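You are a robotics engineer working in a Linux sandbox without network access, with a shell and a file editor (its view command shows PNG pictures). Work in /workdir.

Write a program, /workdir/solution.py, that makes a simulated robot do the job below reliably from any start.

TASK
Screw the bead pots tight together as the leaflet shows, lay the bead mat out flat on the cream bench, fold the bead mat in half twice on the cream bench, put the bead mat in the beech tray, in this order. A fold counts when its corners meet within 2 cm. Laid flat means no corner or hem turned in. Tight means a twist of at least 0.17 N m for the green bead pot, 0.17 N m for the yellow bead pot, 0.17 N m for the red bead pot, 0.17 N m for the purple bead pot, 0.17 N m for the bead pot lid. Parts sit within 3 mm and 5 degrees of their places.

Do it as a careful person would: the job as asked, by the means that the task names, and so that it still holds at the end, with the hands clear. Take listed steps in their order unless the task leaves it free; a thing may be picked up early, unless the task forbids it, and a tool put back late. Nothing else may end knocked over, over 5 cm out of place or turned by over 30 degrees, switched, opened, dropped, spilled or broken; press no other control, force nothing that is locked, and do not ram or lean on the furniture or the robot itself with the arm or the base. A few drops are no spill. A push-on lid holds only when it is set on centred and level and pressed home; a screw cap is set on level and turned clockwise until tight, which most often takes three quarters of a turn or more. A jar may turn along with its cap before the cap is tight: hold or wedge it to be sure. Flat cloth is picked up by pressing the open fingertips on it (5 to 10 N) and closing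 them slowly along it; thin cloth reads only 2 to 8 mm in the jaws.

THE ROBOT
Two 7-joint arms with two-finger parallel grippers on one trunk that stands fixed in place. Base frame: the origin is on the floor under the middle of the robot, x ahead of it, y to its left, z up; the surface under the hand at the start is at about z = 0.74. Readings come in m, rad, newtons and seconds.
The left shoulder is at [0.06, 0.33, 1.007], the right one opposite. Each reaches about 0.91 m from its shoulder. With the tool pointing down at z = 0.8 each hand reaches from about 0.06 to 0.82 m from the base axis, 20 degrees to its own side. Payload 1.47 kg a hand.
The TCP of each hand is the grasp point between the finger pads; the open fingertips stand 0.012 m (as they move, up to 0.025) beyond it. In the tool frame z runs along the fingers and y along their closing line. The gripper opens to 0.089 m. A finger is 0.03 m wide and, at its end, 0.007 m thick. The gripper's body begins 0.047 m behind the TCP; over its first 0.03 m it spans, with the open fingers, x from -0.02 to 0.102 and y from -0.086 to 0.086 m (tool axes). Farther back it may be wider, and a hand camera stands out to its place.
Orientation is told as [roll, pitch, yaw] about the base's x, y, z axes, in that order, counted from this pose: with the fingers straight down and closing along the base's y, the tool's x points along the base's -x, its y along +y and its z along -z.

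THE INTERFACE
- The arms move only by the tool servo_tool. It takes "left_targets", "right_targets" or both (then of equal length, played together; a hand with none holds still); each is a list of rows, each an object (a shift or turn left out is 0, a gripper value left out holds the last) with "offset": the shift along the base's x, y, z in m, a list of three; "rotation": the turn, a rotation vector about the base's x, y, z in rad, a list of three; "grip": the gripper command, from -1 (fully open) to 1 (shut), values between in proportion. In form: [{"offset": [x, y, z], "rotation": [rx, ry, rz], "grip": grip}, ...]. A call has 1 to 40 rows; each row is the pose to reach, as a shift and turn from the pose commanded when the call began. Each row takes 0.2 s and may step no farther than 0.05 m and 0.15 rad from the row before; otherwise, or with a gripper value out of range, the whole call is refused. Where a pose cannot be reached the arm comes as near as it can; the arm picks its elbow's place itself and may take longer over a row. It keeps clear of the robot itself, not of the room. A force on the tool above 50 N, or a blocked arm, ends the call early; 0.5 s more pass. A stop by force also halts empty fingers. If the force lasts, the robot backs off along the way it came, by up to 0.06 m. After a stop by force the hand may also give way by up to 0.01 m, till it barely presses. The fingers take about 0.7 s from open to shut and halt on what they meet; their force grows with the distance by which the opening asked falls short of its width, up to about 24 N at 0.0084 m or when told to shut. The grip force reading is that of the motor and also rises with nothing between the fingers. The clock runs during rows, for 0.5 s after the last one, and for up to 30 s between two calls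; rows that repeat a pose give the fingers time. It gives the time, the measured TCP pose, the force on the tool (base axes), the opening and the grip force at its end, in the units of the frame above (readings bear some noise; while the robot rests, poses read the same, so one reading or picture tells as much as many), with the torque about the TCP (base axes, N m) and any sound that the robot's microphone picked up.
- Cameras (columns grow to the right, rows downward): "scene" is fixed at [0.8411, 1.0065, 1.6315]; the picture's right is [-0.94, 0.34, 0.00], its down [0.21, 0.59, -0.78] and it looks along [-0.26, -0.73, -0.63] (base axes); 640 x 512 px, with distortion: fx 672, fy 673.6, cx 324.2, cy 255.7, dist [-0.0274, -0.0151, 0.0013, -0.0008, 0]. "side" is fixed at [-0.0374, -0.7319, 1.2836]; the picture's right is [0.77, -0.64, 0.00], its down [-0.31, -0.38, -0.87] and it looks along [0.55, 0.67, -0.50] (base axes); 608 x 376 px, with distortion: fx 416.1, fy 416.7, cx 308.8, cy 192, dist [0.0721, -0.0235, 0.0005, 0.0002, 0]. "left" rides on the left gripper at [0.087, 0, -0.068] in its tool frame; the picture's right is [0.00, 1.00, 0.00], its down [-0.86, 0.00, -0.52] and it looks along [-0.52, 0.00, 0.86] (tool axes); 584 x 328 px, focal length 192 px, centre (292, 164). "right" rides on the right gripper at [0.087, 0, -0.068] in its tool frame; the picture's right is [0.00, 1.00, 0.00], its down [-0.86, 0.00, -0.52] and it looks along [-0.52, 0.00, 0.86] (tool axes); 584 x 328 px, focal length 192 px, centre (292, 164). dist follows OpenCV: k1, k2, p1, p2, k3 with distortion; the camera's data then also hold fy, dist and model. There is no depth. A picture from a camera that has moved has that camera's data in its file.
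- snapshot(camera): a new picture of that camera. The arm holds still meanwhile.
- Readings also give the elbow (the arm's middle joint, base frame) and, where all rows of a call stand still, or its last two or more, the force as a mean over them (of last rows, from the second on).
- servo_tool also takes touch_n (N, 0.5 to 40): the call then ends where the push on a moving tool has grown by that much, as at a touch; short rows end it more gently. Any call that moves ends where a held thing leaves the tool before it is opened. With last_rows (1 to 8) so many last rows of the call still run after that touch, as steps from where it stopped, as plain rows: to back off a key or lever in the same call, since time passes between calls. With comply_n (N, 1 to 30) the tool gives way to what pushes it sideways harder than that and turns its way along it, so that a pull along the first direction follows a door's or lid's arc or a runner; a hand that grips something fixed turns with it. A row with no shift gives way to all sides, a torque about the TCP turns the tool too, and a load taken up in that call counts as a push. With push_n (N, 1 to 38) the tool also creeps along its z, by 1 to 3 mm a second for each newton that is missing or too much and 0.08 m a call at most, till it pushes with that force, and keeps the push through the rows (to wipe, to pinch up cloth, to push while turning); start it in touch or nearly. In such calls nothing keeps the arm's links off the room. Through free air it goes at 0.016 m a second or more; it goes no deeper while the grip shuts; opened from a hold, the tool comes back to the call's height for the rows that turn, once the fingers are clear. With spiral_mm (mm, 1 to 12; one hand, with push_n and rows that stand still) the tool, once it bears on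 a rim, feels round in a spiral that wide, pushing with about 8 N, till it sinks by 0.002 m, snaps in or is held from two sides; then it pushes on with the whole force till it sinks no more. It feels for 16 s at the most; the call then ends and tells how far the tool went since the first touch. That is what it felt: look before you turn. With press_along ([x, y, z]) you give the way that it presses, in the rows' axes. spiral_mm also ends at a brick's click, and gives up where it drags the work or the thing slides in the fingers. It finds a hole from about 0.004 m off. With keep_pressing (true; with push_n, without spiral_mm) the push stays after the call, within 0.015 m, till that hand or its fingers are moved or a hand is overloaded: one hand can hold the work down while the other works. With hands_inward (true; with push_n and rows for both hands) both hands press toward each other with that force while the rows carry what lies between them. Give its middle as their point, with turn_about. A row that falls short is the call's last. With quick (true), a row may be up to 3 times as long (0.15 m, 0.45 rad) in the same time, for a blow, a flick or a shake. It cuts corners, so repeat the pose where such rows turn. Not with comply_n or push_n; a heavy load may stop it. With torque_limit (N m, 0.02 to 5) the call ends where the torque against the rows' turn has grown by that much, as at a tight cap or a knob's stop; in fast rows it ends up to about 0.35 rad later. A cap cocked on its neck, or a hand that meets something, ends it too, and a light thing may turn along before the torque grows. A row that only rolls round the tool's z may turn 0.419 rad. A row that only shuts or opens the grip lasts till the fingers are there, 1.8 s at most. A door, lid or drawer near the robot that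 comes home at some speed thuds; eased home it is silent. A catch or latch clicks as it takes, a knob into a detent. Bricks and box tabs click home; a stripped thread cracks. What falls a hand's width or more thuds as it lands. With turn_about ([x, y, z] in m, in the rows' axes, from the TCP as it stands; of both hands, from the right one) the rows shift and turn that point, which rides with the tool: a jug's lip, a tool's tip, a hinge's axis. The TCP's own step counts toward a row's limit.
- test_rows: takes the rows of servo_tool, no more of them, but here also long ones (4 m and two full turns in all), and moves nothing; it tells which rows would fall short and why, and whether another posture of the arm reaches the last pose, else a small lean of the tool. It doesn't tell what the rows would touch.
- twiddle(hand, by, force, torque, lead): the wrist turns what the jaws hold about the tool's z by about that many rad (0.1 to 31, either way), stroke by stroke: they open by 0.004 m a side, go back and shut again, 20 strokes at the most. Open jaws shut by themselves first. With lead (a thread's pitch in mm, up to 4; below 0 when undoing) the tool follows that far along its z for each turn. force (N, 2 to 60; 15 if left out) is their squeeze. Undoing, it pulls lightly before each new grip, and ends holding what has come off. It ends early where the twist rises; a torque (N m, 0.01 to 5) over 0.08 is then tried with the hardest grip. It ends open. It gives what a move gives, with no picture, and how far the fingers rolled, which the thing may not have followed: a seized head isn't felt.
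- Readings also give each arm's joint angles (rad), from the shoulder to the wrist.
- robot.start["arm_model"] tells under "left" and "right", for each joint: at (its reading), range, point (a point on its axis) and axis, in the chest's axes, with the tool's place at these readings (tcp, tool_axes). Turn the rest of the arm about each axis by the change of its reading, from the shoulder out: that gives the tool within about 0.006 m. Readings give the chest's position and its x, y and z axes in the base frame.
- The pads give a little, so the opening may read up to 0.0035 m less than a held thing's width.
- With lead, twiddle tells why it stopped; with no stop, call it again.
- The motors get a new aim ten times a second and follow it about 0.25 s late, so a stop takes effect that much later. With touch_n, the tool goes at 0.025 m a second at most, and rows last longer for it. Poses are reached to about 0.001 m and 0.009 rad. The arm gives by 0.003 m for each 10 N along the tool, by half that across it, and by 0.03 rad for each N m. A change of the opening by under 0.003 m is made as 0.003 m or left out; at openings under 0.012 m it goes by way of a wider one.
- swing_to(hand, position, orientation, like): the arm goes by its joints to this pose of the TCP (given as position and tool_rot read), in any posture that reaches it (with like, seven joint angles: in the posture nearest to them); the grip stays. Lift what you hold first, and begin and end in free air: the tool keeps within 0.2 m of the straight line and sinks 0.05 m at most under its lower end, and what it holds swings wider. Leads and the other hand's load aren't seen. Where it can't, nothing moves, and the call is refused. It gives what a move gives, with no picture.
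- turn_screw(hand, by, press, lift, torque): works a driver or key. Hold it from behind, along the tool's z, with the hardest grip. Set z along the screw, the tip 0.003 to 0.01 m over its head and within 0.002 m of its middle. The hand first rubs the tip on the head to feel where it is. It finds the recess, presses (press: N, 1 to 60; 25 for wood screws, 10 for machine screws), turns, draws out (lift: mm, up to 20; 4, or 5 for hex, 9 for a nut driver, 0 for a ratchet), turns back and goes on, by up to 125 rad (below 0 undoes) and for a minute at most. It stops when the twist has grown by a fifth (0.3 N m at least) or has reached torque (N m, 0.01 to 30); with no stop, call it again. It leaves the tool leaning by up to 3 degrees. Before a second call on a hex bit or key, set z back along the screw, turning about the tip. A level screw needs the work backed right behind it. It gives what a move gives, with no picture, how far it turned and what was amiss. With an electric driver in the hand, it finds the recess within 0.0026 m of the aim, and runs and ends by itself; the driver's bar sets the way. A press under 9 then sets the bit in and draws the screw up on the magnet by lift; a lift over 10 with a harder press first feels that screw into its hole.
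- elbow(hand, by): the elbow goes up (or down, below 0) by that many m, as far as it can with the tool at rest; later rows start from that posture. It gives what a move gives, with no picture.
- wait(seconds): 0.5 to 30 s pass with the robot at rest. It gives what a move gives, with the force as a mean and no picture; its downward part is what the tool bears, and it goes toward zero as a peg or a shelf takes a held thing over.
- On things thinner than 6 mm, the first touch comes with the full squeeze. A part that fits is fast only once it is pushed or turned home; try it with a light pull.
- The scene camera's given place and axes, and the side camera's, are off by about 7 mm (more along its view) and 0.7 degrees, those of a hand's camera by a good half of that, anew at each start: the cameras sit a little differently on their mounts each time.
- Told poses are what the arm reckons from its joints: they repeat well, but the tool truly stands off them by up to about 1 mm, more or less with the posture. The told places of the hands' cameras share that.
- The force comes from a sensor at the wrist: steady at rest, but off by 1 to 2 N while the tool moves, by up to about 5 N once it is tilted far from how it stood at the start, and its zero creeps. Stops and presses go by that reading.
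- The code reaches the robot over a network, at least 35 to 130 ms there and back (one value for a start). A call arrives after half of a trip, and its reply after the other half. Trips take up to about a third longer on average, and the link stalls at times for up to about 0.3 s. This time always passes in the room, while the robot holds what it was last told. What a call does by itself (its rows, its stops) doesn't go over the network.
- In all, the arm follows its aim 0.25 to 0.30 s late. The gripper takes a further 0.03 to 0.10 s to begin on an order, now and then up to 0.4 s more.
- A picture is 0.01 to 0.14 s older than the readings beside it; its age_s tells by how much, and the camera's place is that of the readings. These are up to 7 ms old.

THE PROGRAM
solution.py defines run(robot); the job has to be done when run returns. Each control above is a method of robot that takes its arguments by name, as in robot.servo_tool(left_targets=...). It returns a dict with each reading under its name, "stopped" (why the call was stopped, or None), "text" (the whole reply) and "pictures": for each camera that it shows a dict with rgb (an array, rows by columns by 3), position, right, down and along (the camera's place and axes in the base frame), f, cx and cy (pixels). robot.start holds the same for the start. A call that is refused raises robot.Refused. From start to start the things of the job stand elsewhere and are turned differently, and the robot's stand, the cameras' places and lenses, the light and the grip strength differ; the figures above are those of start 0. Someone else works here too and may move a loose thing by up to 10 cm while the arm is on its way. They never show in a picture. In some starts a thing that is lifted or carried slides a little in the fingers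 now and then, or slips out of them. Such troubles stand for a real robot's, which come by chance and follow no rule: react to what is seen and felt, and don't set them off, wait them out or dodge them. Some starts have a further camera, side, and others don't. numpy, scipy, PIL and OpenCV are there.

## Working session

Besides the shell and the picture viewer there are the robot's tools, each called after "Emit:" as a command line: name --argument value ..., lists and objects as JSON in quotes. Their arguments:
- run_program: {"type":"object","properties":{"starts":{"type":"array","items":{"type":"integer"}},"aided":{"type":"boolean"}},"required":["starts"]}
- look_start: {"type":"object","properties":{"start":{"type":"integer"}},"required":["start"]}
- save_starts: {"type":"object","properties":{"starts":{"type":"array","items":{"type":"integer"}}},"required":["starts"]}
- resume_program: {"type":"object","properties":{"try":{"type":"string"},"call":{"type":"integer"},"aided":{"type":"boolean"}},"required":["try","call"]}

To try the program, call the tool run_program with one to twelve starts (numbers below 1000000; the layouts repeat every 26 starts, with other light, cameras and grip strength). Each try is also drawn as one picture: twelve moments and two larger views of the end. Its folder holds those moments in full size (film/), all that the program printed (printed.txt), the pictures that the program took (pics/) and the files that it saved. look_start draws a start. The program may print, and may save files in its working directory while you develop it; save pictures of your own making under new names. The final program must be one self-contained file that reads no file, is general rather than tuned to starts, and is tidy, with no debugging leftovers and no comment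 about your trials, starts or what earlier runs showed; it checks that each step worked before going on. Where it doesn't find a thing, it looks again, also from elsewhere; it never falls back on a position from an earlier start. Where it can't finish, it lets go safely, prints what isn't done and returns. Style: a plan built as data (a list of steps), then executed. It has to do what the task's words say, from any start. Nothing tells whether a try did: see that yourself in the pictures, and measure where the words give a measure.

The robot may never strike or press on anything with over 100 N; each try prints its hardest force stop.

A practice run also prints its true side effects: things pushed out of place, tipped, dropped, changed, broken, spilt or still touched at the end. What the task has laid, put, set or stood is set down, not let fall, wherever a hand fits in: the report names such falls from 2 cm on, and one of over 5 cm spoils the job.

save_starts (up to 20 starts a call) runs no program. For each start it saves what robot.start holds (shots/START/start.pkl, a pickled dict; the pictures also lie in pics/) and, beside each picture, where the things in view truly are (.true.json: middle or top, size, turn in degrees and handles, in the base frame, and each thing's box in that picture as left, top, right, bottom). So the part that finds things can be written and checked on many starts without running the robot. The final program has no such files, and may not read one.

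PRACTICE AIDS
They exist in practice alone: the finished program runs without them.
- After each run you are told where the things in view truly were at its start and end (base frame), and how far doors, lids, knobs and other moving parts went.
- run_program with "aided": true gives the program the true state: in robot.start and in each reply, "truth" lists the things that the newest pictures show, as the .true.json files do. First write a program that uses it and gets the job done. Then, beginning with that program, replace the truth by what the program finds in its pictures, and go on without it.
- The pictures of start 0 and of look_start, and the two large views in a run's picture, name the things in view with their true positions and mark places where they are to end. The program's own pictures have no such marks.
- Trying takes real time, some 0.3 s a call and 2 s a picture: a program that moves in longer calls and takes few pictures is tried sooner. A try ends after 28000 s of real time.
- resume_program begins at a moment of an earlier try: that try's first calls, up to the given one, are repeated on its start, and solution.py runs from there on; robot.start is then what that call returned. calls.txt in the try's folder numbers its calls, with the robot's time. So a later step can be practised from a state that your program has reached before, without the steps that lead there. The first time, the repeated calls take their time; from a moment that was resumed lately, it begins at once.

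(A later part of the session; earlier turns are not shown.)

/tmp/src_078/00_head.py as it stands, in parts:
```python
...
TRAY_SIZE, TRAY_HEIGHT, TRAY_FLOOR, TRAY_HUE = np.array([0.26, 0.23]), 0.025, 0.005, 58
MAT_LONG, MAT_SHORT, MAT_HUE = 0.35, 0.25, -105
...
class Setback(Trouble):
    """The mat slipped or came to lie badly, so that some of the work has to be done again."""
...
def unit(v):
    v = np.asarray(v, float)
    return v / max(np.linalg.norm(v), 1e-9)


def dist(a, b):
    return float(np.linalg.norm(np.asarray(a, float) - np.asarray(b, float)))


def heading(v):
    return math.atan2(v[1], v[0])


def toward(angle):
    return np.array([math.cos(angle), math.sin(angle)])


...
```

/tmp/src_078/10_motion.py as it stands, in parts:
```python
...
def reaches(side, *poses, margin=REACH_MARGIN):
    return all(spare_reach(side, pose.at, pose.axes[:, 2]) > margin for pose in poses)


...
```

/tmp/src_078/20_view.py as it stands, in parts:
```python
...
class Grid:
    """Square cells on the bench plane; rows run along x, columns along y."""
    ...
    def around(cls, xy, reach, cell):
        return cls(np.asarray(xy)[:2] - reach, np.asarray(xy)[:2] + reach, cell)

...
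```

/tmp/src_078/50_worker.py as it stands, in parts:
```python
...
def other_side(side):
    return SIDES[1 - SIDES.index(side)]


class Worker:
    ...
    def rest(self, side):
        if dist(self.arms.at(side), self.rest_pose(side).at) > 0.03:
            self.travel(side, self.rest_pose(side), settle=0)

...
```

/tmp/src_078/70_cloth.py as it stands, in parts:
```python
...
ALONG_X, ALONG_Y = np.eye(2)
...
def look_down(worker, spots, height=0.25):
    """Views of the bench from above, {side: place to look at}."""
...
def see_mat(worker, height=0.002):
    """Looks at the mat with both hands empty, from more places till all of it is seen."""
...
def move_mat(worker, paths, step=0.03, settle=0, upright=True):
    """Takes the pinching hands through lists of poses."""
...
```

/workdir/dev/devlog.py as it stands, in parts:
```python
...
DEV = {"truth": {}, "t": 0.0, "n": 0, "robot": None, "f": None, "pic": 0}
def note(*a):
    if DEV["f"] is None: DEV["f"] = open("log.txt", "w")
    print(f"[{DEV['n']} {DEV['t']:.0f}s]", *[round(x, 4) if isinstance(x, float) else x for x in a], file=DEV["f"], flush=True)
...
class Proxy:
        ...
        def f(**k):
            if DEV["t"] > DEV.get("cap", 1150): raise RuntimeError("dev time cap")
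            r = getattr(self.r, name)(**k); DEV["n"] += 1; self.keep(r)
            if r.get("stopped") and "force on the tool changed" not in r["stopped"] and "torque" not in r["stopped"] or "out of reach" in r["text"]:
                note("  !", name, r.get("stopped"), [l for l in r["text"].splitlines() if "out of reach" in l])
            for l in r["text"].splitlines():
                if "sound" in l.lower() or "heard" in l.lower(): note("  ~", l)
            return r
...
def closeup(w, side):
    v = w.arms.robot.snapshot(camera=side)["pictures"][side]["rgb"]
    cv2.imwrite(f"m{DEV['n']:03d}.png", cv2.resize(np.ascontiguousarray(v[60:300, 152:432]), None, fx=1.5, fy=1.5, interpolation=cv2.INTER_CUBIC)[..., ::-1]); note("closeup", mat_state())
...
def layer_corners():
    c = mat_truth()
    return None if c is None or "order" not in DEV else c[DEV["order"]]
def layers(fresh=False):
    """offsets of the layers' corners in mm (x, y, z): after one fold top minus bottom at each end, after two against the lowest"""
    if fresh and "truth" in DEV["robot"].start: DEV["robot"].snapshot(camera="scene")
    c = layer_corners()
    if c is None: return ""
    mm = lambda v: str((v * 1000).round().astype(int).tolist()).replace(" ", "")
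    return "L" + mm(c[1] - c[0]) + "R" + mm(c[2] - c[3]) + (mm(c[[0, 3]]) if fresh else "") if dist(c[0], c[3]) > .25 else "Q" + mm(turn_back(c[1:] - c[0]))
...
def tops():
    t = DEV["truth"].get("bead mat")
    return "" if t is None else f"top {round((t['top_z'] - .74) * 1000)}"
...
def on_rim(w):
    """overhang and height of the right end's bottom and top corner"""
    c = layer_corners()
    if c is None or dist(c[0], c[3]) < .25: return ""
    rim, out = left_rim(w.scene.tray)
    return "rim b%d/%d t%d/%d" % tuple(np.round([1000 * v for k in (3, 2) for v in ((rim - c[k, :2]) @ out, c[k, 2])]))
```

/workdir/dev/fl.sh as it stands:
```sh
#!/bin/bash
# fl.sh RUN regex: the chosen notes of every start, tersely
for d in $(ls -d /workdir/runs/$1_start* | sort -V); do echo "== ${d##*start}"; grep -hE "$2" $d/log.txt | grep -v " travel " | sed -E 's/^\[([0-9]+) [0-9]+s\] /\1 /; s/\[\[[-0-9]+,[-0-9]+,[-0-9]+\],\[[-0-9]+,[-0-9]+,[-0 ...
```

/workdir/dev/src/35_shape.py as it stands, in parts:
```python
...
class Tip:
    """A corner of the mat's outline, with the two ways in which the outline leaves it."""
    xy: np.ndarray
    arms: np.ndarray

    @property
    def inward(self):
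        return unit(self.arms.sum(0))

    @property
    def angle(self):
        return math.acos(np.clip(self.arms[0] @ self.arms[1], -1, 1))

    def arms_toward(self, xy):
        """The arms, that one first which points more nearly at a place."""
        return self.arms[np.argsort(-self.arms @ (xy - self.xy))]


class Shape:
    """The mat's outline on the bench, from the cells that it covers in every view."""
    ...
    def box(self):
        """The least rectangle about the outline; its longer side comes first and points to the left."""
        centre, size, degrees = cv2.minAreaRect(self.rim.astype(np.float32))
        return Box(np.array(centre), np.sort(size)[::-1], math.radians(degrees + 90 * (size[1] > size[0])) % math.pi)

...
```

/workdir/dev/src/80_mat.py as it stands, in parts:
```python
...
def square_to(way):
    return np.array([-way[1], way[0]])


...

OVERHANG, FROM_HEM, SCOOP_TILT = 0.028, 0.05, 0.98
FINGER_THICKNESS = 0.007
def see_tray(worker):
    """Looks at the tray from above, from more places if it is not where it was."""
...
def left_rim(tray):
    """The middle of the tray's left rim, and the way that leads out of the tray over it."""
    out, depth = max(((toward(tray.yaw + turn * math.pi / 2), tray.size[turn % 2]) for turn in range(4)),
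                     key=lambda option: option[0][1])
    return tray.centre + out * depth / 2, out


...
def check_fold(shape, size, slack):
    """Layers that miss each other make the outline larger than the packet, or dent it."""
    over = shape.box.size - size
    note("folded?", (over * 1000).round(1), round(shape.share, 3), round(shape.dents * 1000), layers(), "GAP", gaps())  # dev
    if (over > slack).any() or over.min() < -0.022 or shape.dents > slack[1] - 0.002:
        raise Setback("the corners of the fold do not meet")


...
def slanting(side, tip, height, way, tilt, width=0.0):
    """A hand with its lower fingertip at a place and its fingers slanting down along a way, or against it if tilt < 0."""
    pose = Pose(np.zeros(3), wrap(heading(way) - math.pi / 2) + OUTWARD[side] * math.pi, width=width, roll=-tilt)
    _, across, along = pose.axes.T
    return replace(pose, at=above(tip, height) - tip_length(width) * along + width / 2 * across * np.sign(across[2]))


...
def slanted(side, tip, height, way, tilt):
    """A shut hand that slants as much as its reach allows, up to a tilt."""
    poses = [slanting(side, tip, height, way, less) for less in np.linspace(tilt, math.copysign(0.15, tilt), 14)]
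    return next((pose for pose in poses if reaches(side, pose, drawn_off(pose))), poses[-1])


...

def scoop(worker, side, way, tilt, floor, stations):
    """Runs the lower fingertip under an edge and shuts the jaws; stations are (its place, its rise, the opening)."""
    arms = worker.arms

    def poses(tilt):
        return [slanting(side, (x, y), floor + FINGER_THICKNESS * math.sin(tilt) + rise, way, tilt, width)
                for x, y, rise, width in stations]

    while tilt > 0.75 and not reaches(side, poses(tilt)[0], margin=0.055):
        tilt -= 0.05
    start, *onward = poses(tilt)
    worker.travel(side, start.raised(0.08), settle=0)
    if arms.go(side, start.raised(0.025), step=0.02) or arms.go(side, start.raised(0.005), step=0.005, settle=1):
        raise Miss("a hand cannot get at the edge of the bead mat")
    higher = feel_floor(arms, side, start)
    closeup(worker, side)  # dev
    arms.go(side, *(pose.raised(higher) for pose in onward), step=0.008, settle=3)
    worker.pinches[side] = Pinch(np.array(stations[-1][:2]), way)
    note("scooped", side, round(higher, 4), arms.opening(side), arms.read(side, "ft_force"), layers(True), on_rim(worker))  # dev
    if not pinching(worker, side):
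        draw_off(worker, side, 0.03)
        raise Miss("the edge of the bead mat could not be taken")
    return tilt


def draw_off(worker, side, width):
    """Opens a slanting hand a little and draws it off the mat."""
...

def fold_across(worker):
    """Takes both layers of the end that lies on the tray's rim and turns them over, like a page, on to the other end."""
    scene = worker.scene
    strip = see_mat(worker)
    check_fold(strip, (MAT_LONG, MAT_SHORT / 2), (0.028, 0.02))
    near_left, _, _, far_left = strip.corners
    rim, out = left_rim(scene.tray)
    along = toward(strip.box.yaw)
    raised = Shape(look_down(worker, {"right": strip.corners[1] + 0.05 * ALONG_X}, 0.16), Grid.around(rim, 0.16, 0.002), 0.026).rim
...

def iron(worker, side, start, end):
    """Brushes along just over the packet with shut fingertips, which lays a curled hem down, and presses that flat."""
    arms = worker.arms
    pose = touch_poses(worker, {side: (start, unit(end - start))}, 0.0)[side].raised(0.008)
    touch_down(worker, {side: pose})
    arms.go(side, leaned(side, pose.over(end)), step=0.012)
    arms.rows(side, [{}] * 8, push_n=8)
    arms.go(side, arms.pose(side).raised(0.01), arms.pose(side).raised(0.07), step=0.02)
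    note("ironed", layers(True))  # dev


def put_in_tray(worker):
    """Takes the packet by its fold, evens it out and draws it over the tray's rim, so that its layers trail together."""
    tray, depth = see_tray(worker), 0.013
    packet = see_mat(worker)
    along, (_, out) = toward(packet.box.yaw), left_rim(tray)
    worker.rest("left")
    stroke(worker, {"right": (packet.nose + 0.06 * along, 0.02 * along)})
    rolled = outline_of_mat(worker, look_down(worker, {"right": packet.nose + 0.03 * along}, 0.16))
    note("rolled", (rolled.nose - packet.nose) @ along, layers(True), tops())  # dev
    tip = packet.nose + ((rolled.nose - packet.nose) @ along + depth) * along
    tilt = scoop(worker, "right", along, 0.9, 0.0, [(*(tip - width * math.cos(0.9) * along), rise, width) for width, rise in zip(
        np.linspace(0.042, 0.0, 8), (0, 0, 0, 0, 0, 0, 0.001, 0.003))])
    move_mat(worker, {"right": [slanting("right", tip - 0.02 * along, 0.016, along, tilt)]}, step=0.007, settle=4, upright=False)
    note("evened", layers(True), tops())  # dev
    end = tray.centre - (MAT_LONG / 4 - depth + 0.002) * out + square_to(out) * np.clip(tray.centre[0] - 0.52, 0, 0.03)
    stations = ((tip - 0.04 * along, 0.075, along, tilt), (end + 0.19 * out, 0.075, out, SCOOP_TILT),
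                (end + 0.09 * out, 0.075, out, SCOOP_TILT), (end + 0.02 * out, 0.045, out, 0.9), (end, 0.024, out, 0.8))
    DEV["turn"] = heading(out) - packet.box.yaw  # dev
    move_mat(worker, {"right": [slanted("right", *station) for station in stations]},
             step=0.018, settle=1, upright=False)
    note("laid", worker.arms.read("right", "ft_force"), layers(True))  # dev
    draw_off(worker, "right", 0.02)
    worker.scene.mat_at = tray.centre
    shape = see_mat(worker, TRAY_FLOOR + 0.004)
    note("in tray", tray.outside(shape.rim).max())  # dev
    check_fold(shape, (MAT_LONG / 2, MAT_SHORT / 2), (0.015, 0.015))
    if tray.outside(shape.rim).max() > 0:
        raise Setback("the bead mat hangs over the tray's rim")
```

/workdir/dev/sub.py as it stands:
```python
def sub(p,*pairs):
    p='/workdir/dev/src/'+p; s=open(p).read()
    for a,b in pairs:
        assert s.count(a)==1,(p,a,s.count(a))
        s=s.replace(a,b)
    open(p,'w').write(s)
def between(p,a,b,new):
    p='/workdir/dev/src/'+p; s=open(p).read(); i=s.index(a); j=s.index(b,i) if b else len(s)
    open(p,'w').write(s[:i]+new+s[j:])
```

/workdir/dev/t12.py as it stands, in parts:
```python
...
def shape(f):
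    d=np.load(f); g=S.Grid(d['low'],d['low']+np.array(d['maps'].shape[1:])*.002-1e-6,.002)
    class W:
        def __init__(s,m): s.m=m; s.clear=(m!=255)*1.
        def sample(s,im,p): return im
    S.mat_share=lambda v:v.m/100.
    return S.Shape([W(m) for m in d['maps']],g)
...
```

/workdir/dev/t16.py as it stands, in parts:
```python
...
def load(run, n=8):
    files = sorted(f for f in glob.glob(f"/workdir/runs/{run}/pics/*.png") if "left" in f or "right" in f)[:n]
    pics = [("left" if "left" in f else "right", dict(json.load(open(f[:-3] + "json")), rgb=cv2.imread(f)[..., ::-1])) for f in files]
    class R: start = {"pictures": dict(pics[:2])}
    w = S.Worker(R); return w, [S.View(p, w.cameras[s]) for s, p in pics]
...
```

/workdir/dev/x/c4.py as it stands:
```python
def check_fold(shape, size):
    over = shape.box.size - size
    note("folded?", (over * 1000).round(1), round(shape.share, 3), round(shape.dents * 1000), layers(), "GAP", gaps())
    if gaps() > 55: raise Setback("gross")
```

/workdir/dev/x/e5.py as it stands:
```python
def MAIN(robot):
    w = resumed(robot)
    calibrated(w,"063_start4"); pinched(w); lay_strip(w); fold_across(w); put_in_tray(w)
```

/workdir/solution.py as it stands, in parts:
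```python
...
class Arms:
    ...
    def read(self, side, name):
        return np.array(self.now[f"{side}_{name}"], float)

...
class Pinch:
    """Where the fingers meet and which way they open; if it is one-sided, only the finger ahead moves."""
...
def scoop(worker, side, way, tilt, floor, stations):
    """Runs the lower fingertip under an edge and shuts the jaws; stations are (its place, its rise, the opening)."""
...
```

```bash
cd /workdir/runs; python3 - <<'EOF'
import glob,re,hashlib
seen={}
for d in sorted(glob.glob('0[4-7]*_start*')):
    try: s=open(d+'/solution.py').read(); log=open(d+'/log.txt').read()
    except: continue
    defs=re.findall(r'def put_in_tray\(.*?(?=\n\n\n|\ndef |\Z)',s,re.S)
    if not defs: continue
    body=defs[-1]
    p=[l.strip()[:150] for l in body.split('\n') if 'Pinch(' in l or 'scoop(' in l or 'bite' in l]
    key=' | '.join(p)
    lines=log.split('\n'); res=[]
    for i,l in enumerate(lines):
        if 'STEP put' in l or ('] tray ' in l and any('Q[' in m and 'folded?' in m for m in lines[max(0,i-8):i])):
            for m in lines[i:i+40]:
                if 'pinched' in m: res.append('p'+''.join(re.findall(r'\((0\.\d+)',m)))
                if 'folded?' in m: res.append('G'+(re.findall(r'GAP (\d+)',m) or ['?'])[0]); break
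    seen.setdefault(key,[]).append((d[:3],res))
for k,v in seen.items():
    print(k); print('    ',sorted({r for r,_ in v}), [' '.join(dict.fromkeys(x)) for _,x in v if x])
EOF
ls -lt /workdir/dev/x | head -20
```

```text
pinch(worker, {"right": Pinch(spine, -toward(packet.yaw), 0.04, one_sided=True)}, force=4, floor=0.004)
     ['040', '041', '042', '043', '044', '045', '046', '047', '048', '049', '050', '051'] ['p0.0069 G?', 'p0.002 G?', 'p0.002 G40']
worker.pinches["right"] = Pinch(spine, lead)
     ['052', '053', '054', '055', '056', '057', '058', '059', '060'] []
scoop(worker, tip, along, F2["deep"] + 0.015, F2["low"], 0.006)
     ['061'] []
scoop(worker, "right", tip, along, depth, (0.0075, 0.0135))
     ['062', '063', '064', '065', '066', '067', '068'] ['G39', 'G30', 'G19', 'p0.0', 'G30', 'G24', 'p0.0031', 'G10']

     ['069', '070', '071', '072', '073'] ['p0.0144 G40', 'p0.0132 G57', 'p0.0127 G33', 'p0.004 G52', 'p0.0124 G44', 'p0.0132 G38', 'p0.0127 G38', 'p0.0127 G36']
pinch(worker, {side: Pinch(packet.place(-packet.size / 2) + 0.018 * inward, square_to(inward), 0.08)})
     ['074'] ['p0.0024 G41']
pinch(worker, {side: Pinch(packet.place(-packet.size / 2) + F2["deep"] * inward, square_to(inward), 0.085)})
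     ['075'] ['p0.008 G28', 'p0.0037 G27', 'p0.0068 G31', 'p0.0053 G26', 'p0.0027 G55', 'p0.0076 G10', 'p0.0045 G69', 'p0.0081 G27', 'p0.062 p0.0056', 'p0.0067 G33', 'p0.0692 p0.0036']
taken = scoop(worker, "right", along, tilt, ((nose - 0.012 * along, 0.0065), (tip, 0.0065)), (tip, 0.0125))
     ['076', '077'] ['G38', 'G34', 'G34', 'G11']
tilt = scoop(worker, "right", along, 0.9, 0.0, [(*(tip - width * math.cos(0.9) * along), rise, width) for width, rise in zip(
     ['078', '079'] ['p0.0024', 'p0.0028 p0.0043', 'G13', 'p0.0029', 'p0.0027 p0.0', 'p0.0027 p0.0036', 'p0.0028 p0.0031', 'G58']
total 96
-rw-r--r-- 1 agent agent  217 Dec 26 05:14 mix.py
-rw-r--r-- 1 agent agent  129 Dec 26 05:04 e5.py
-rw-r--r-- 1 agent agent  224 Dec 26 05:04 c4.py
-rw-r--r-- 1 agent agent  224 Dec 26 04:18 c5.py
-rw-r--r-- 1 agent agent  340 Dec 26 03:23 b4.py
-rw-r--r-- 1 agent agent  857 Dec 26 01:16 full3.py
-rw-r--r-- 1 agent agent 2812 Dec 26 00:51 g.py
-rw-r--r-- 1 agent agent  549 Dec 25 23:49 full2.py
-rw-r--r-- 1 agent agent  990 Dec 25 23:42 f.py
-rw-r--r-- 1 agent agent  302 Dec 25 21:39 full.py
-rw-r--r-- 1 agent agent  418 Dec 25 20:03 b3.py
-rw-r--r-- 1 agent agent 1342 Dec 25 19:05 b2.py
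-rw-r--r-- 1 agent agent 2052 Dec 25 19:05 bed.py
-rw-r--r-- 1 agent agent  259 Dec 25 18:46 e4.py
-rw-r--r-- 1 agent agent  143 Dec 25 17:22 b0.py
-rw-r--r-- 1 agent agent  339 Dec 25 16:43 b1.py
-rw-r--r-- 1 agent agent 1081 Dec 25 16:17 a4.py
-rw-r--r-- 1 agent agent  857 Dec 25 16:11 a3.py
-rw-r--r-- 1 agent agent 1123 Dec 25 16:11 lib.py
```

```bash
cd /workdir/runs; python3 - <<'EOF'
import re,glob
for r in ('069','073','066','077'):
    d=sorted(glob.glob(r+'_start*'))[0]
    s=open(d+'/solution.py').read()
    body=re.findall(r'def put_in_tray\(.*?(?=\n\n\n|\ndef |\Z)',s,re.S)[-1]
    print('=====',r); print('\n'.join(l[:170] for l in body.split('\n') if '# dev' not in l)[:1500])
EOF
cd ../dev; for r in 069 070 071 072 073; do ./fl.sh $r 'folded\?.*Q|gathered|pinched.*01[234]|laid .*Q|lifted|hung.*Q' 120 | grep -v "^=="; done | head -50
```

```text
===== 069
def put_in_tray(worker):
    """Takes the packet by its fold and draws it over the tray's rim, so that its layers trail together."""
    tray = see_tray(worker)
    packet = see_mat(worker).box
    along, (_, out) = toward(packet.yaw), left_rim(tray)
    tip = take_edge(worker, "right", packet.place((-packet.size[0] / 2, 0.0)), along)
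    end = tray.centre - (MAT_LONG / 4 - EDGE_DEPTH) * out + square_to(out) * np.clip(tray.centre[0] - 0.52, 0, 0.03)
    stations = ((tip - 0.04 * along, 0.065, along, 0.5), (end + 0.17 * out, 0.065, out, SLANT),
                (end + 0.07 * out, 0.065, out, SLANT), (end + 0.02 * out, 0.04, out, SLANT), (end, 0.02, out, SLANT))
    move_mat(worker, {"right": [slanted("right", *station) for station in stations]}, step=0.018, settle=1, upright=False)
    draw_off(worker, "right", 0.02)
    worker.scene.mat_at = tray.centre
    shape = see_mat(worker, TRAY_FLOOR + 0.004)
    check_fold(shape, (MAT_LONG / 2, MAT_SHORT / 2))
    if tray.outside(shape.rim).max() > 0:
        raise Setback("the bead mat hangs over the tray's rim")
===== 073
def put_in_tray(worker):
    """Takes the packet by its fold and draws it over the tray's rim, so that its layers trail together."""
    tray = see_tray(worker)
    packet = see_mat(worker).box
    along, (_, out) = toward(packet.yaw), left_rim(tray)
    side = "right" if spare_reach("right", above(packet.centre, 0.03)) > REACH_MARGIN else "left"
    tip = take_edge(worker, side, packet.place((-packet.size[0] / 2, 0.0)), along, 0.06)
    end = tray.centre - (MAT_LONG / 4 - 0.026) * out + square_to(out) * np.clip(tray.centre[0] - 0.52, 0, 0.03)
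    stations = ((tip - 0.04 * along, 0.065, along, 0.5), (end + 0.17 * out, 0.065, out, SLANT),
                (end + 0.07 * out, 0.065, out, SLANT), (end + 0.02 * out, 0.04, out, SLANT), (end, 0.02, out, SLANT))
    move_mat(worker, {side: [slanted(side, *station) for station in stations]}, step=0.018, settle=1, upright=False)
    draw_off(worker, side, 0.02)
    worker.scene.mat_at = tray.centre
    shape = see_mat(worker, TRAY_FLOOR + 0.004)
    check_fold(shape, (MAT_LONG / 2, MAT_SHORT / 2))
    if tray.outside(shape.rim).max() > 0:
        raise Setback("the bead mat hangs over the tray's rim")
===== 066
def put_in_tray(worker):
    """Takes the packet by its fold and draws it over the tray's rim, so that its layers trail together."""
    tray = see_tray(worker)
    packet, depth = see_mat(worker).box, 0.015
    along, (_, out) = toward(packet.yaw), left_rim(tray)
    tip = packet.place((depth - packet.size[0] / 2, 0.0))
    scoop(worker, "right", tip, along, depth, (0.0075, 0.0135))
    end = tray.centre - (MAT_LONG / 4 - depth + 0.002) * out
    stations = ((tip - 0.04 * along, 0.075, along, SCOOP_TILT), (end + 0.19 * out, 0.075, out, SCOOP_TILT),
                (end + 0.09 * out, 0.075, out, SCOOP_TILT), (end + 0.02 * out, 0.045, out, 0.9), (end, 0.024, out, 0.8))
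    move_mat(worker, {"right": [scoop_pose("right", xy, height, way, 0.0, tilt) for xy, height, way, tilt in stations]},
             step=0.018, settle=1, upright=False)
    draw_off(worker, "right", 0.02)
    worker.scene.mat_at = tray.centre
    shape = see_mat(worker, TRAY_FLOOR + 0.004)
    check_fold(shape, (MAT_LONG / 2, MAT_SHORT / 2))
    if tray.outside(shape.rim).max() > 0:
        raise Setback("the bead mat hangs over the tray's rim")
===== 077
def put_in_tray(worker):
    """Takes the packet by its fold and draws it over the tray's rim, so that its layers trail together."""
    tray, tilt, depth = see_tray(worker), 0.85, 0.018
    packet = see_mat(worker).box
    along, (_, out) = toward(packet.yaw), left_rim(tray)
    nose = packet.place((-packet.size[0] / 2, 0.0))
    tip = nose + depth * along
    worker.rest("right")
    with pinned(worker, nose + 0.085 * along, along):
        taken = scoop(worker, "right", along, tilt, ((nose - 0.012 * along, 0.0065), (tip, 0.0065)), (tip, 0.0125))
    if not taken:
        raise Setback("the folded bead mat could not be taken")
    end = tray.centre - (MAT_LONG / 4 - depth + 0.002) * out + square_to(out) * np.clip(tray.centre[0] - 0.52, 0, 0.03)
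    stations = ((tip - 0.04 * along, 0.075, along, tilt), (end + 0.19 * out, 0.075, out, SCOOP_TILT),
                (end + 0.09 * out, 0.075, out, SCOOP_TILT), (end + 0.02 * out, 0.045, out, 0.9), (end, 0.024, out, 0.8))
    move_mat(worker, {"right": [slanted("right", *station) for station in stations]},
             step=0.018, settle=1, upright=False)
    draw_off(worker, "right", 0.02)
    worker.scene.mat_at = tray.centre
    shape = see_mat(worker, TRAY_FLOOR + 0.004)
    check_fold(shape, (MAT_LONG / 2, MAT_SHORT / 2))
    if tray.outside(shape.rim).max() > 0:
        raise Setback("the bead mat hangs over the tray's rim")
32 folded? [15.5 24.5] 0.241 29 Q[[30,13,0],[152,33,230],[101,54,80]] GAP 278
32 folded? [17. 17.] 0.292 18 Q[[32,13,1],[-3,37,0],[1,37,3]] GAP 42
47 pinched {'right': (0.0144,0.0345)}
50 laid [ 0.3 -0.6 2.4] Q[[29,28,0],[-4,29,17],[-5,24,15]]
56 folded? [13.6 18.6] 0.283 16 Q[[29,27,0],[-4,28,17],[-5,24,14]] GAP 40
38 folded? [ 5. 27.] 0.283 15 Q[[31,11,2],[-11,-9,-2],[-7,-11,12]] GAP 47
53 pinched {'right': (0.0132,0.0342)}
56 laid [-0.4 -0.2 0.6] Q[[30,12,3],[-12,-17,-20],[-10,-20,-13]]
62 folded? [ 7.2 30.5] 0.286 13 Q[[30,13,4],[-12,-17,-19],[-9,-20,-12]] GAP 57
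424 folded? [9.4 6. ] 0.261 19 Q[[1,-2,2],[12,4,0],[16,-49,44]] GAP 69
513 folded? [3. 5.] 0.262 3 Q[[-5,2,1],[-2,1,3],[-1,-10,22]] GAP 25
539 pinched {'right': (0.0127,0.0351)}
543 laid [ 1.5 0.2 -0.4] Q[[-3,2,3],[8,-4,5],[-12,-30,21]]
550 folded? [11.3 6.5] 0.265 9 Q[[-2,2,3],[9,-4,5],[-11,-30,21]] GAP 38
441 pinched {'left': (0.0012,0.0337),'right': (0.002,0.034)}
536 folded? [8.1 5.9] 0.257 14 Q[[4,1,7],[11,-11,18],[1,2,17]] GAP 24
562 pinched {'right': (0.0127,0.0353)}
566 laid [2.3 0.1 1.6] Q[[4,0,6],[9,-7,6],[-10,-33,2]]
573 folded? [17.1 11.4] 0.27 13 Q[[4,0,6],[9,-7,6],[-9,-33,2]] GAP 36
404 pinched {'left': (0,0.0351),'right': (0.0013,0.0342)}
546 folded? [20.9 5.1] 0.268 12 Q[[-5,-5,0],[3,19,14],[-3,-5,9]] GAP 29
572 pinched {'right': (0.0127,0.0342)}
576 laid [-0.4 -0.5 0.2] Q[[-3,-4,2],[22,8,19],[4,-17,9]]
583 folded? [18.3 4.9] 0.259 17 Q[[-3,-4,2],[22,8,18],[3,-17,9]] GAP 33
440 pinched {'left': (0.0012,0.0355),'right': (0.0019,0.0327)}
724 folded? [5. 5.] 0.265 6 Q[[-4,4,6],[-3,1,7],[-2,-18,23]] GAP 29
754 laid [-0.2 0.3 0.8] Q[[-1,3,7],[-2,-1,6],[-31,-40,0]]
762 folded? [19.1 27.3] 0.282 27 Q[[-2,3,7],[-3,0,6],[-31,-40,0]] GAP 52
108 pinched {'left': (0.0124,0.0386)}
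373 folded? [1. 9.] 0.258 7 Q[[-2,2,2],[-6,6,15],[0,4,16]] GAP 17
399 pinched {'right': (0.0124,0.0352)}
404 laid [ 0.3 -0.2 0.2] Q[[-1,1,2],[-4,-1,14],[-28,-32,13]]
411 folded? [13.5 22.3] 0.273 23 Q[[0,1,2],[-4,-1,14],[-27,-32,13]] GAP 44
502 pinched {'left': (0.0041,0.0367),'right': (0.0128,0.0352)}
458 folded? [1.3 5.8] 0.255 5 Q[[5,4,0],[7,11,15],[14,1,19]] GAP 24
484 pinched {'right': (0.0132,0.0358)}
489 laid [0.2 0.2 0. ] Q[[5,2,1],[10,7,10],[-12,-25,14]]
495 folded? [15.7 11.1] 0.264 17 Q[[6,3,1],[10,7,10],[-11,-25,14]] GAP 38
772 folded? [-8.4 7.2] 0.242 4 Q[[-4,-1,2],[-3,9,20],[8,-48,37]] GAP 61
494 pinched {'left': (0.0013,0.0338)}
694 folded? [9. 5.] 0.259 4 Q[[-5,-13,-3],[1,4,15],[69,-161,29]] GAP 179
761 pinched {'left': (0.013,0.0328)}
779 folded? [45.6 38.8] 0.308 37 Q[[18,11,2],[26,-4,4],[-28,-156,0]] GAP 173
```

```bash
cd /workdir/dev; cat x/lib.py | head -30; grep -n "def calibrated" -A12 x/*.py | cut -c1-200; grep -n "def bare_worker" -A14 devlog.py x/*.py | cut -c1-200; grep -hE "\] end overhang" /workdir/runs/0{78,80}_start*/log.txt | cut -c1-80; grep -n "STEP fold the bead mat once" /workdir/runs/080_start{11,16,3}/log.txt
```

```text
def side_shot(robot, name, at, size=(150, 200)):
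    try: p = robot.snapshot(camera="side")["pictures"]
    except robot.Refused: p = robot.snapshot(camera="scene")["pictures"]
    p = list(p.values())[0]
    d = np.array(at) - p["position"]; u = p["cx"] + p["f"] * (d @ p["right"]) / (d @ p["along"]); v = p["cy"] + p["f"] * (d @ p["down"]) / (d @ p["along"])
    im = cv2.getRectSubPix(np.ascontiguousarray(p["rgb"]), size, (float(u), float(v)))
    cv2.imwrite(f"m{DEV['n']:03d}.png", cv2.resize(im, None, fx=2, fy=2, interpolation=cv2.INTER_CUBIC)[..., ::-1]); note(name, mat_state())
def quick(a, sides, offs, rots=None):
    rots = rots or [(0, 0, 0)] * len(offs)
    return a.call("servo_tool", quick=True, **{s + "_targets": [{"offset": list(map(float, o)), "rotation": list(map(float, r))} for o, r in zip(offs, rots)] for s in sides})
def closeup(w, side):
    v = w.arms.robot.snapshot(camera=side)["pictures"][side]["rgb"]
    cv2.imwrite(f"m{DEV['n']:03d}.png", cv2.resize(np.ascontiguousarray(v[60:300, 152:432]), None, fx=1.5, fy=1.5, interpolation=cv2.INTER_CUBIC)[..., ::-1]); note("closeup", mat_state())
x/f.py:7:def calibrated(w, run):
x/f.py-8-    """the cameras as the survey of an earlier try found them"""
x/f.py-9-    files = sorted(f for f in glob.glob(f"/workdir/runs/{run}/pics/*.png") if "left" in f or "right" in f)[:8]
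x/f.py-10-    pics = [("left" if "left" in f else "right", dict(json.load(open(f[:-3] + "json")), rgb=cv2.imread(f)[..., ::-1])) for f in files]
x/f.py-11-    class R: start = {"pictures": dict(pics[:2])}
x/f.py-12-    v = Worker(R); views = [View(p, v.cameras[s]) for s, p in pics]
x/f.py-13-    bench = find_bench(views); v.scene = Scene(bench, find_leaflet(views, bench), find_tray(views, bench)); keep = note
x/f.py-14-    globals()["note"] = lambda *a: None; find_parts(v, views); globals()["note"] = keep
x/f.py-15-    w.cameras = v.cameras
devlog.py:66:def bare_worker(robot):
devlog.py-67-    """a worker for resumed experiments: the scene from the truth"""
devlog.py-68-    class R: pass
devlog.py-69-    start = dict(robot.start); start["pictures"] = {s: robot.snapshot(camera=s)["pictures"][s] for s in SIDES}; robot.start = start
devlog.py-70-    w = Worker(robot); r = robot.snapshot(camera="scene"); T = {t["name"] + "/top" * ("top" in t): t for t in r["truth"]}
devlog.py-71-    T.update(DEV["truth"]); T.setdefault("beech tray", {"centre": [.418, -.386], "yaw": -90})
devlog.py-72-    b = Box(np.array(T["cream bench/top"]["top"][:2]), BENCH_SIZE); t = T["beech tray"]
devlog.py-73-    w.scene = Scene(b, Box(np.array([b.low[0] + .388 + LEAFLET_DEPTH / 2, b.centre[1]]), np.array([LEAFLET_DEPTH, LEAFLET_WIDTH])),
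devlog.py-74-                    Box(np.array(t["centre"][:2]), TRAY_SIZE, math.radians(t["yaw"] + 90)))
devlog.py-75-    if BLUE.name in T and LID.name in T and dist(T[BLUE.name]["centre"][:2], T[LID.name]["centre"][:2]) < .02:
devlog.py-76-        w.scene.stack = list(TOWER); w.scene.places[BLUE] = np.array(T[BLUE.name]["centre"][:2])
devlog.py-77-    w.scene.mat_at = np.array(T['bead mat']['centre'][:2])
devlog.py-78-    return w
devlog.py-79-def show_notch(view, notch):
devlog.py-80-    g2 = Grid.around(notch, (.09, .12), .0006); L = view.sample(view.light, above(g2.points, .003))
[453 693s] end overhang 0.0204 held 0.0198 rim b20/27 t19/28
[251 492s] end overhang 0.0209 held 0.021 rim b17/35 t17/38
[163 324s] end overhang 0.0196 held 0.0077 rim b26/40 t12/40
[357 721s] end overhang 0.0225 held 0.0174 rim b31/27 t27/28
[460 710s] end overhang 0.0255 held 0.0188 rim b28/15 t26/28
[167 339s] end overhang 0.0169 held 0.0167 rim b15/32 t9/41
[190 352s] end overhang 0.0247 held 0.0207 rim b28/24 t29/26
[438 782s] end overhang 0.0152 held 0.0183 rim b1/1 t15/22
[231 443s] end overhang 0.0124 held 0.0184 rim b16/30 t9/32
[165 321s] end overhang 0.0175 held 0.0153 rim b21/24 t12/36
[411 743s] end overhang 0.0264 held 0.0207 rim b26/21 t25/28
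[453 791s] end overhang 0.0269 held 0.0228 
[182 363s] end overhang 0.0262 held 0.0232 rim b32/24 t29/25
[279 552s] end overhang 0.024 held 0.0194 rim b30/25 t14/42
[288 554s] end overhang 0.0269 held 0.0255 rim b-58/1 t-98/1
[222 413s] end overhang 0.0308 held 0.0256 rim b25/16 t16/28
[276 521s] end overhang 0.024 held 0.0235 rim b19/24 t17/29
[406 600s] end overhang 0.0255 held 0.0199 rim b34/17 t28/26
/workdir/runs/080_start11/log.txt:81:[136 266s] STEP fold the bead mat once
/workdir/runs/080_start11/log.txt:274:[382 700s] STEP fold the bead mat once
/workdir/runs/080_start16/log.txt:104:[153 308s] STEP fold the bead mat once
/workdir/runs/080_start3/log.txt:89:[146 274s] STEP fold the bead mat once
/workdir/runs/080_start3/log.txt:134:[194 361s] STEP fold the bead mat once
```

```bash
cd /workdir/dev; cp -r src /tmp/src_080; cat > /tmp/e.py <<'EOF'
from sub import *
between('80_mat.py', 'def fold_across(worker):', 'def iron(', '''def end_corners(shape, along, sign):
    """The near and the far corner of an outline's left end, or of its right end if the sign is below zero."""
    return [shape.rim[np.argmax(shape.rim @ (sign * along + across))] for across in (square_to(along), -square_to(along))]


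def take_from_rim(worker, side, shape, from_near, height):
    """Takes all layers of the end that juts over the tray's rim; returns the fingertips' place, depth and tilt."""
    rim, out = left_rim(worker.scene.tray)
    along = toward(shape.box.yaw)
    views = look_down(worker, {"right": shape.corners[1] + 0.05 * ALONG_X}, 0.16)
    near, far = end_corners(Shape(views, Grid.around(rim, 0.16, 0.002), height), along, -1)
    edge = near + from_near * unit(far - near)
    depth = min((rim - edge) @ out / (along @ out) - 0.011, 0.02)
    note("end", "depth", depth, on_rim(worker))  # dev
    if depth < 0.001:
        raise Setback("the bead mat does not jut over the tray's rim")
    tip = edge + depth * along
    worker.rest(other_side(side))
    return tip, depth, scoop(worker, side, along, [(edge - 0.015 * along, 0.0, 0.052), *(
        (tip, rise, width) for rise, width in ((0, 0.052), (0.007, 0.04), (0.013, 0.027), (0.016, 0.014), (0.017, 0)))])


def draw_in(worker, side, rim, along, length):
    """Draws the strip over the rim till its middle juts out; returns the corners of its left end."""
    wanted = MAT_LONG / 2 - FOLD_OVERHANG
    length, left_end = length - 0.012, rim + wanted * along
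    for _ in range(3):
        move_mat(worker, {side: [slanted(side, rim - 0.64 * length * along, TRAY_HEIGHT + 0.77 * length, along, 0.6)]},
                 step=0.02, settle=2, upright=False)
        strip = Shape(look_down(worker, {other_side(side): left_end + 0.03 * along}, 0.2), Grid.around(left_end, 0.12, 0.002))
        corners = end_corners(strip, along, 1)
        short = (np.mean(corners, axis=0) - rim) @ along - wanted
        note("drawn in", round(short, 4), length, layers(True), true_left())  # dev
        if short < 0.003:
            return corners
        length += min(short, 0.04)
    raise Setback("the bead mat does not follow the hand")


def fold_across(worker):
    """Takes the end that lies on the tray's rim and turns it over, like a page, on to the other end."""
    scene = worker.scene
    strip = see_mat(worker)
    check_fold(strip, (MAT_LONG, MAT_SHORT / 2), (0.028, 0.02))
    along, (near, _, _, far) = toward(strip.box.yaw), strip.corners
    side = "right" if reaches("right", slanted("right", near - 0.16 * along, 0.02, along, -0.8)) else "left"
    tip, _, tilt = take_from_rim(worker, side, strip, FROM_HEM, 0.026)
    held = MAT_LONG - dist(tip, near + FROM_HEM * unit(far - near))
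    near, far = draw_in(worker, side, tip + 0.011 * along, along, MAT_LONG / 2 - held + FOLD_OVERHANG)
    worker.rest(other_side(side))
    goal = near + FROM_HEM * unit(far - near) - (held + 0.003) * along
    last, radius = slanted(side, goal, 0.02, along, -0.8).roll, MAT_LONG / 2 - held
    turn = [slanting(side, goal - radius * (1 + math.cos(math.pi * share)) * along,
                     0.041 - 0.022 * share + 0.135 * math.sin(math.pi * share), along, tilt - (tilt + last) * share)
            for share in np.linspace(0.4, 1, 7)]
    move_mat(worker, {side: turn}, step=0.02, settle=1, upright=False)
    note("turned", last, held, layers(True))  # dev
    draw_off(worker, side, 0.016)
    note("off", layers(True), tops())  # dev
    worker.rest("right")
    corner = near + 0.02 * unit(far - near)
    iron(worker, "left", corner - 0.07 * along, corner - 0.012 * along)
    scene.mat_at = goal - 0.06 * along
    packet = see_mat(worker)
    note("overshoot", ((packet.corners[[0, 3]] - (near, far)) @ along * 1000).round(), tops())  # dev
    check_fold(packet, (MAT_LONG / 2, MAT_SHORT / 2), (0.025, 0.025))


''')
between('80_mat.py', 'def put_in_tray(worker):', '''    note("laid", worker.arms.read''', '''def put_in_tray(worker):
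    """Takes the packet by its fold and draws it over the tray's rim, so that its layers trail together."""
    tray = see_tray(worker)
    packet = see_mat(worker)
    along, (_, out) = toward(packet.box.yaw), left_rim(tray)
    tip, depth, tilt = take_from_rim(worker, "right", packet, MAT_SHORT / 4, 0.028)
    end = tray.centre - (MAT_LONG / 4 - depth + 0.002) * out
    stations = ((tip - 0.03 * along, 0.055, along, tilt), (end + 0.09 * out, 0.07, out, tilt),
                (end + 0.02 * out, 0.045, out, 0.9), (end, 0.024, out, 0.8))
    DEV["turn"] = heading(out) - packet.box.yaw  # dev
    move_mat(worker, {"right": [slanted("right", *station) for station in stations]},
             step=0.015, settle=1, upright=False)
''')
sub('80_mat.py',
("OVERHANG, FROM_HEM, SCOOP_TILT = 0.028, 0.05, 0.98", "OVERHANG, FOLD_OVERHANG, FROM_HEM = 0.028, 0.027, 0.05"),
('''def scoop(worker, side, way, tilt, floor, stations):''', '''def scoop(worker, side, way, stations):'''),
('''    arms = worker.arms

    def poses(tilt):
        return [slanting(side, (x, y), floor + FINGER_THICKNESS * math.sin(tilt) + rise, way, tilt, width)
                for x, y, rise, width in stations]
''', '''    arms, tilt = worker.arms, 0.98

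    def poses(tilt):
        return [slanting(side, xy, TRAY_FLOOR + FINGER_THICKNESS * math.sin(tilt) + rise, way, tilt, width)
                for xy, rise, width in stations]
'''),
("Pinch(np.array(stations[-1][:2]), way)", "Pinch(stations[-1][0], way)"),
('''note("folded?", (over * 1000).round(1), round(shape.share, 3),''', '''note("folded?", (over * 1000).round(1), round((dist(*shape.corners[[0, 3]]) - MAT_SHORT / 2) * 1000), round(shape.share, 3),'''),
)
between('35_shape.py', '''    @property
    def nose(self):''', '''    @property
    def lacks(self):''', '')
EOF
PYTHONPATH=. python3 /tmp/e.py; cat >> devlog.py <<'EOF'
def true_left():
    c = layer_corners()
    if c is None: return ""
    return "left " + str((c[:2] * 1000).round().astype(int).tolist()).replace(" ", "")
EOF
sed -i 's/ x\/c4.py//' ex.sh; ./ex.sh 'calibrated(w,"080_start11"); carry_out(w, PLAN[-4:])'; sed -i 's/^    w = resumed(robot)/    w = resumed(robot); DEV["cap"] = 520/' x/e5.py; python3 build.py x/lib.py x/bed.py x/f.py x/g.py x/e5.py; python3 ck.py; grep -n "^def " x/g.py x/f.py | cut -c1-80; sed -n 128,137p /workdir/runs/080_start11/calls.txt; grep -n '"cap"' devlog.py
```

```text
undefined set()
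x/g.py:1:def lay_plain(w, ahead=0.235):
x/g.py:7:def ends(w):
x/g.py:14:def trial(w, specs, width=.05, force=8, lift=.07, pics=False):
x/g.py:42:def relay(w):
x/f.py:2:def pinched(w):
x/f.py:7:def calibrated(w, run):
128 252.8 s servo_tool
129 254.8 s servo_tool
130 257.8 s servo_tool
131 258.9 s servo_tool
132 261.8 s servo_tool
133 264.8 s servo_tool
134 265.8 s servo_tool
135 265.8 s snapshot
136 265.9 s snapshot
137 269.1 s servo_tool
26:            if DEV["t"] > DEV.get("cap", 1150): raise RuntimeError("dev time cap")
40:    DEV["cap"] = 1e9
```

Emit:
resume_program --try "080_start11" --call 134 --aided true

```text
start 11: the program ran to its end; ended at 521 s after 140 calls; force stops 2, the hardest at 50 N; side effects: bm mat is still touched; picture: runs/081_start11/film.png
truly, at the start (base frame, m): blue bead pot middle [0.634, -0.041, 0.756], turned 82.0 degrees; green bead pot middle [0.413, -0.046, 0.756], turned -60.0 degrees; yellow bead pot middle [0.555, 0.132, 0.756], turned -67.0 degrees; red bead pot middle [0.584, 0.042, 0.756], turned 88.0 degrees; purple bead pot middle [0.526, -0.113, 0.756], turned 71.0 degrees; bead pot lid middle [0.619, 0.237, 0.747], turned -8.0 degrees; bead mat middle [0.47, 0.307, 0.758], its own corners [[0.419, 0.42, 0.754], [0.502, 0.33, 0.75], [0.48, 0.265, 0.771], [0.494, 0.382, 0.741]], 26% lying open; cream bench top [0.587, -0.04, 0.74], turned -90.0 degrees; beech tray top [0.48, -0.381, 0.745], turned -86.0 degrees; beech tray middle [0.48, -0.381, 0.752], turned -86.0 degrees; bead pot leaflet middle [0.781, -0.04, 0.873], turned -90.0 degrees
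truly, at the end (base frame, m): blue bead pot middle [0.533, -0.63, 0.756], turned 10.0 degrees; green bead pot middle [0.658, -0.626, 0.756], turned -45.0 degrees; yellow bead pot middle [0.694, 0.525, 0.756], turned -43.0 degrees; red bead pot middle [0.633, 0.526, 0.756], turned 93.0 degrees; purple bead pot middle [0.597, -0.626, 0.756], turned 70.0 degrees; bead pot lid middle [0.571, 0.527, 0.747], turned -51.0 degrees; bead mat middle [0.53, -0.064, 0.828], its own corners [[0.493, -0.101, 0.8], [0.46, 0.046, 0.741], [0.452, -0.077, 0.747], [0.488, -0.095, 0.968]], 24% lying open; cream bench top [0.587, -0.04, 0.74], turned -90.0 degrees; beech tray top [0.48, -0.385, 0.745], turned -86.0 degrees; bead pot leaflet middle [0.781, -0.04, 0.873], turned -90.0 degrees; beech tray middle [0.48, -0.385, 0.752], turned -86.0 degrees
Laying the bead mat out again: the bead mat does not jut over the tray's rim.
RuntimeError: dev time cap
```

```bash
cd /workdir/dev; ./fl.sh 081 'ACT|flat\?|lopsided|folded\?|scooped|SETBACK|drawn|turned|off |ironed|overshoot|end depth|laid \[|in tray|floor' 170
```

```text
== 11
8 flat? 1.016 [ 1. 2. -3. 2.] 6 [0 0 0 0]
25 lopsided [0. 1.] [-1,-2]
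28 drawn L[-3,3,2]R[-7,3,14] rim b30/14 t26/28
34 folded? [ 3.8 12.4] -3 0.514 6 L[-3,3,2]R[-7,3,15] GAP 17
37 end depth 0.0112 rim b25/17 t21/32
42 floor 0.0011 1.1
46 scooped right 0.0023 0.0028 [-1. 0.7 3.5] L[-3,3,2]R[-7,9,1] rim b23/34 t13/35
51 drawn in 0.0154 0.1703 L[-2,3,1]R[-9,12,-3] left [[407,-107,2],[405,-104,3]]
56 drawn in -0.0037 0.1857 L[-2,3,1]R[-9,12,-2] left [[408,-126,2],[406,-123,3]]
59 turned 0.8 0.0197 Q[[-1,3,1],[3,-21,18],[13,-19,39]]
62 off Q[[-1,4,1],[5,19,0],[12,27,15]] top 35
70 ironed Q[[-1,3,1],[1,20,0],[15,47,7]]
76 overshoot [41. 21.] top 32
76 folded? [11.3 9.6] -14 0.256 13 Q[[-1,3,1],[1,20,0],[15,47,7]] GAP 50
87 end depth -0.0149 
87 SETBACK the bead mat does not jut over the tray's rim
92 flat? 0.259 [163. 115. 194. 139.] 13 [0 0 0 0]
92 ACT diagonal
125 flat? 0.586 [201. 14. -76. 24.] 40 [0 0 0 0]
129 ACT hem
```

```bash
cd /workdir/dev; rm -f /workdir/view/s.png; python3 - <<'EOF'
import cv2, numpy as np, os, json
d='/workdir/runs/081_start11/pics/'
L=[f for f in sorted(os.listdir(d)) if f.endswith('png')]
print(L[14:40])
def crop(n, at=(0.45,-0.2,0.76), size=(200,140)):
    p=json.load(open(d+n[:-3]+'json')); im=cv2.imread(d+n); q=np.array(at)-p['position']
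    u=p['cx']+p['f']*(q@p['right'])/(q@p['along']); v=p['cy']+p['f']*(q@p['down'])/(q@p['along'])
    return cv2.putText(cv2.resize(cv2.getRectSubPix(im,size,(float(u),float(v))),(400,280),interpolation=cv2.INTER_CUBIC),n[:9],(3,14),0,.5,(0,0,255),1)
S=[f for f in L if 'scene' in f and int(f[:3])>175][:6]
R=[f for f in L if 'right' in f and int(f[:3])>200][:3]
ims=[crop(n) for n in S]+[crop(n,size=(300,210)) for n in R]
cv2.imwrite('/workdir/view/s.png', np.vstack([np.hstack(ims[i:i+3]) for i in (0,3,6)]))
EOF
```

```text
['204_right.png', '212_right.png', '214_scene.png', '218_left.png', '219_scene.png', '223_left.png', '224_scene.png', '227_scene.png', '230_scene.png', '238_scene.png', '243_left.png', '244_right.png', '247_right.png', '251_left.png', '252_right.png', '255_right.png', '260_left.png', '261_right.png', '271_scene.png', '273_scene.png', '276_right.png', '286_scene.png', '288_scene.png', '295_left.png', '296_right.png', '300_left.png']
```

View /workdir/view/s.png

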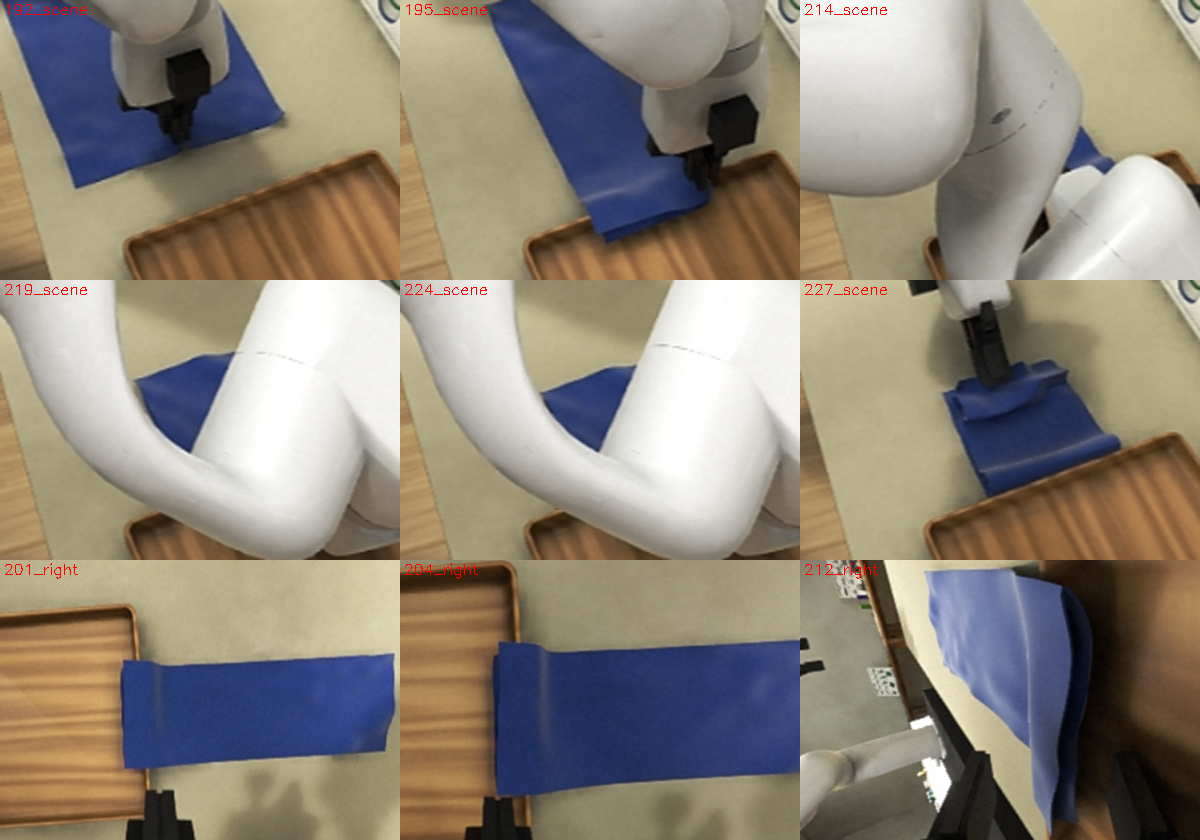

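```bash
cd /workdir/dev; cat > /tmp/e.py <<'EOF'
from sub import *
sub('80_mat.py',
("    wanted = MAT_LONG / 2 - FOLD_OVERHANG\n    length, left_end = length - 0.012,", "    wanted = MAT_LONG / 2 - FOLD_OVERHANG - 0.01\n    length, left_end = length - 0.012,"),
("slanted(side, rim - 0.64 * length * along, TRAY_HEIGHT + 0.77 * length, along, 0.6)", "slanted(side, rim - length * along, 0.065, along, 0.9)"),
("                     0.041 - 0.022 * share + 0.135 * math.sin(math.pi * share), along, tilt - (tilt + last) * share)\n            for share in np.linspace(0.4, 1, 7)]",
 "                     0.06 - 0.041 * share + 0.115 * math.sin(math.pi * share), along, tilt - (tilt + last) * share)\n            for share in np.linspace(0.1, 1, 10)]"),
("(held + 0.003) * along", "(held + 0.006) * along"),
('''    note("turned", last, held, layers(True))  # dev''', '''    note("turned", last, held, layers(True)); closeup(worker, other_side(side))  # dev'''),
)
EOF
PYTHONPATH=. python3 /tmp/e.py; ./ex.sh 'calibrated(w,"080_start11"); fold_lengthwise(w); fold_across(w); put_in_tray(w)'; python3 ck.py
```

```text
undefined set()
```

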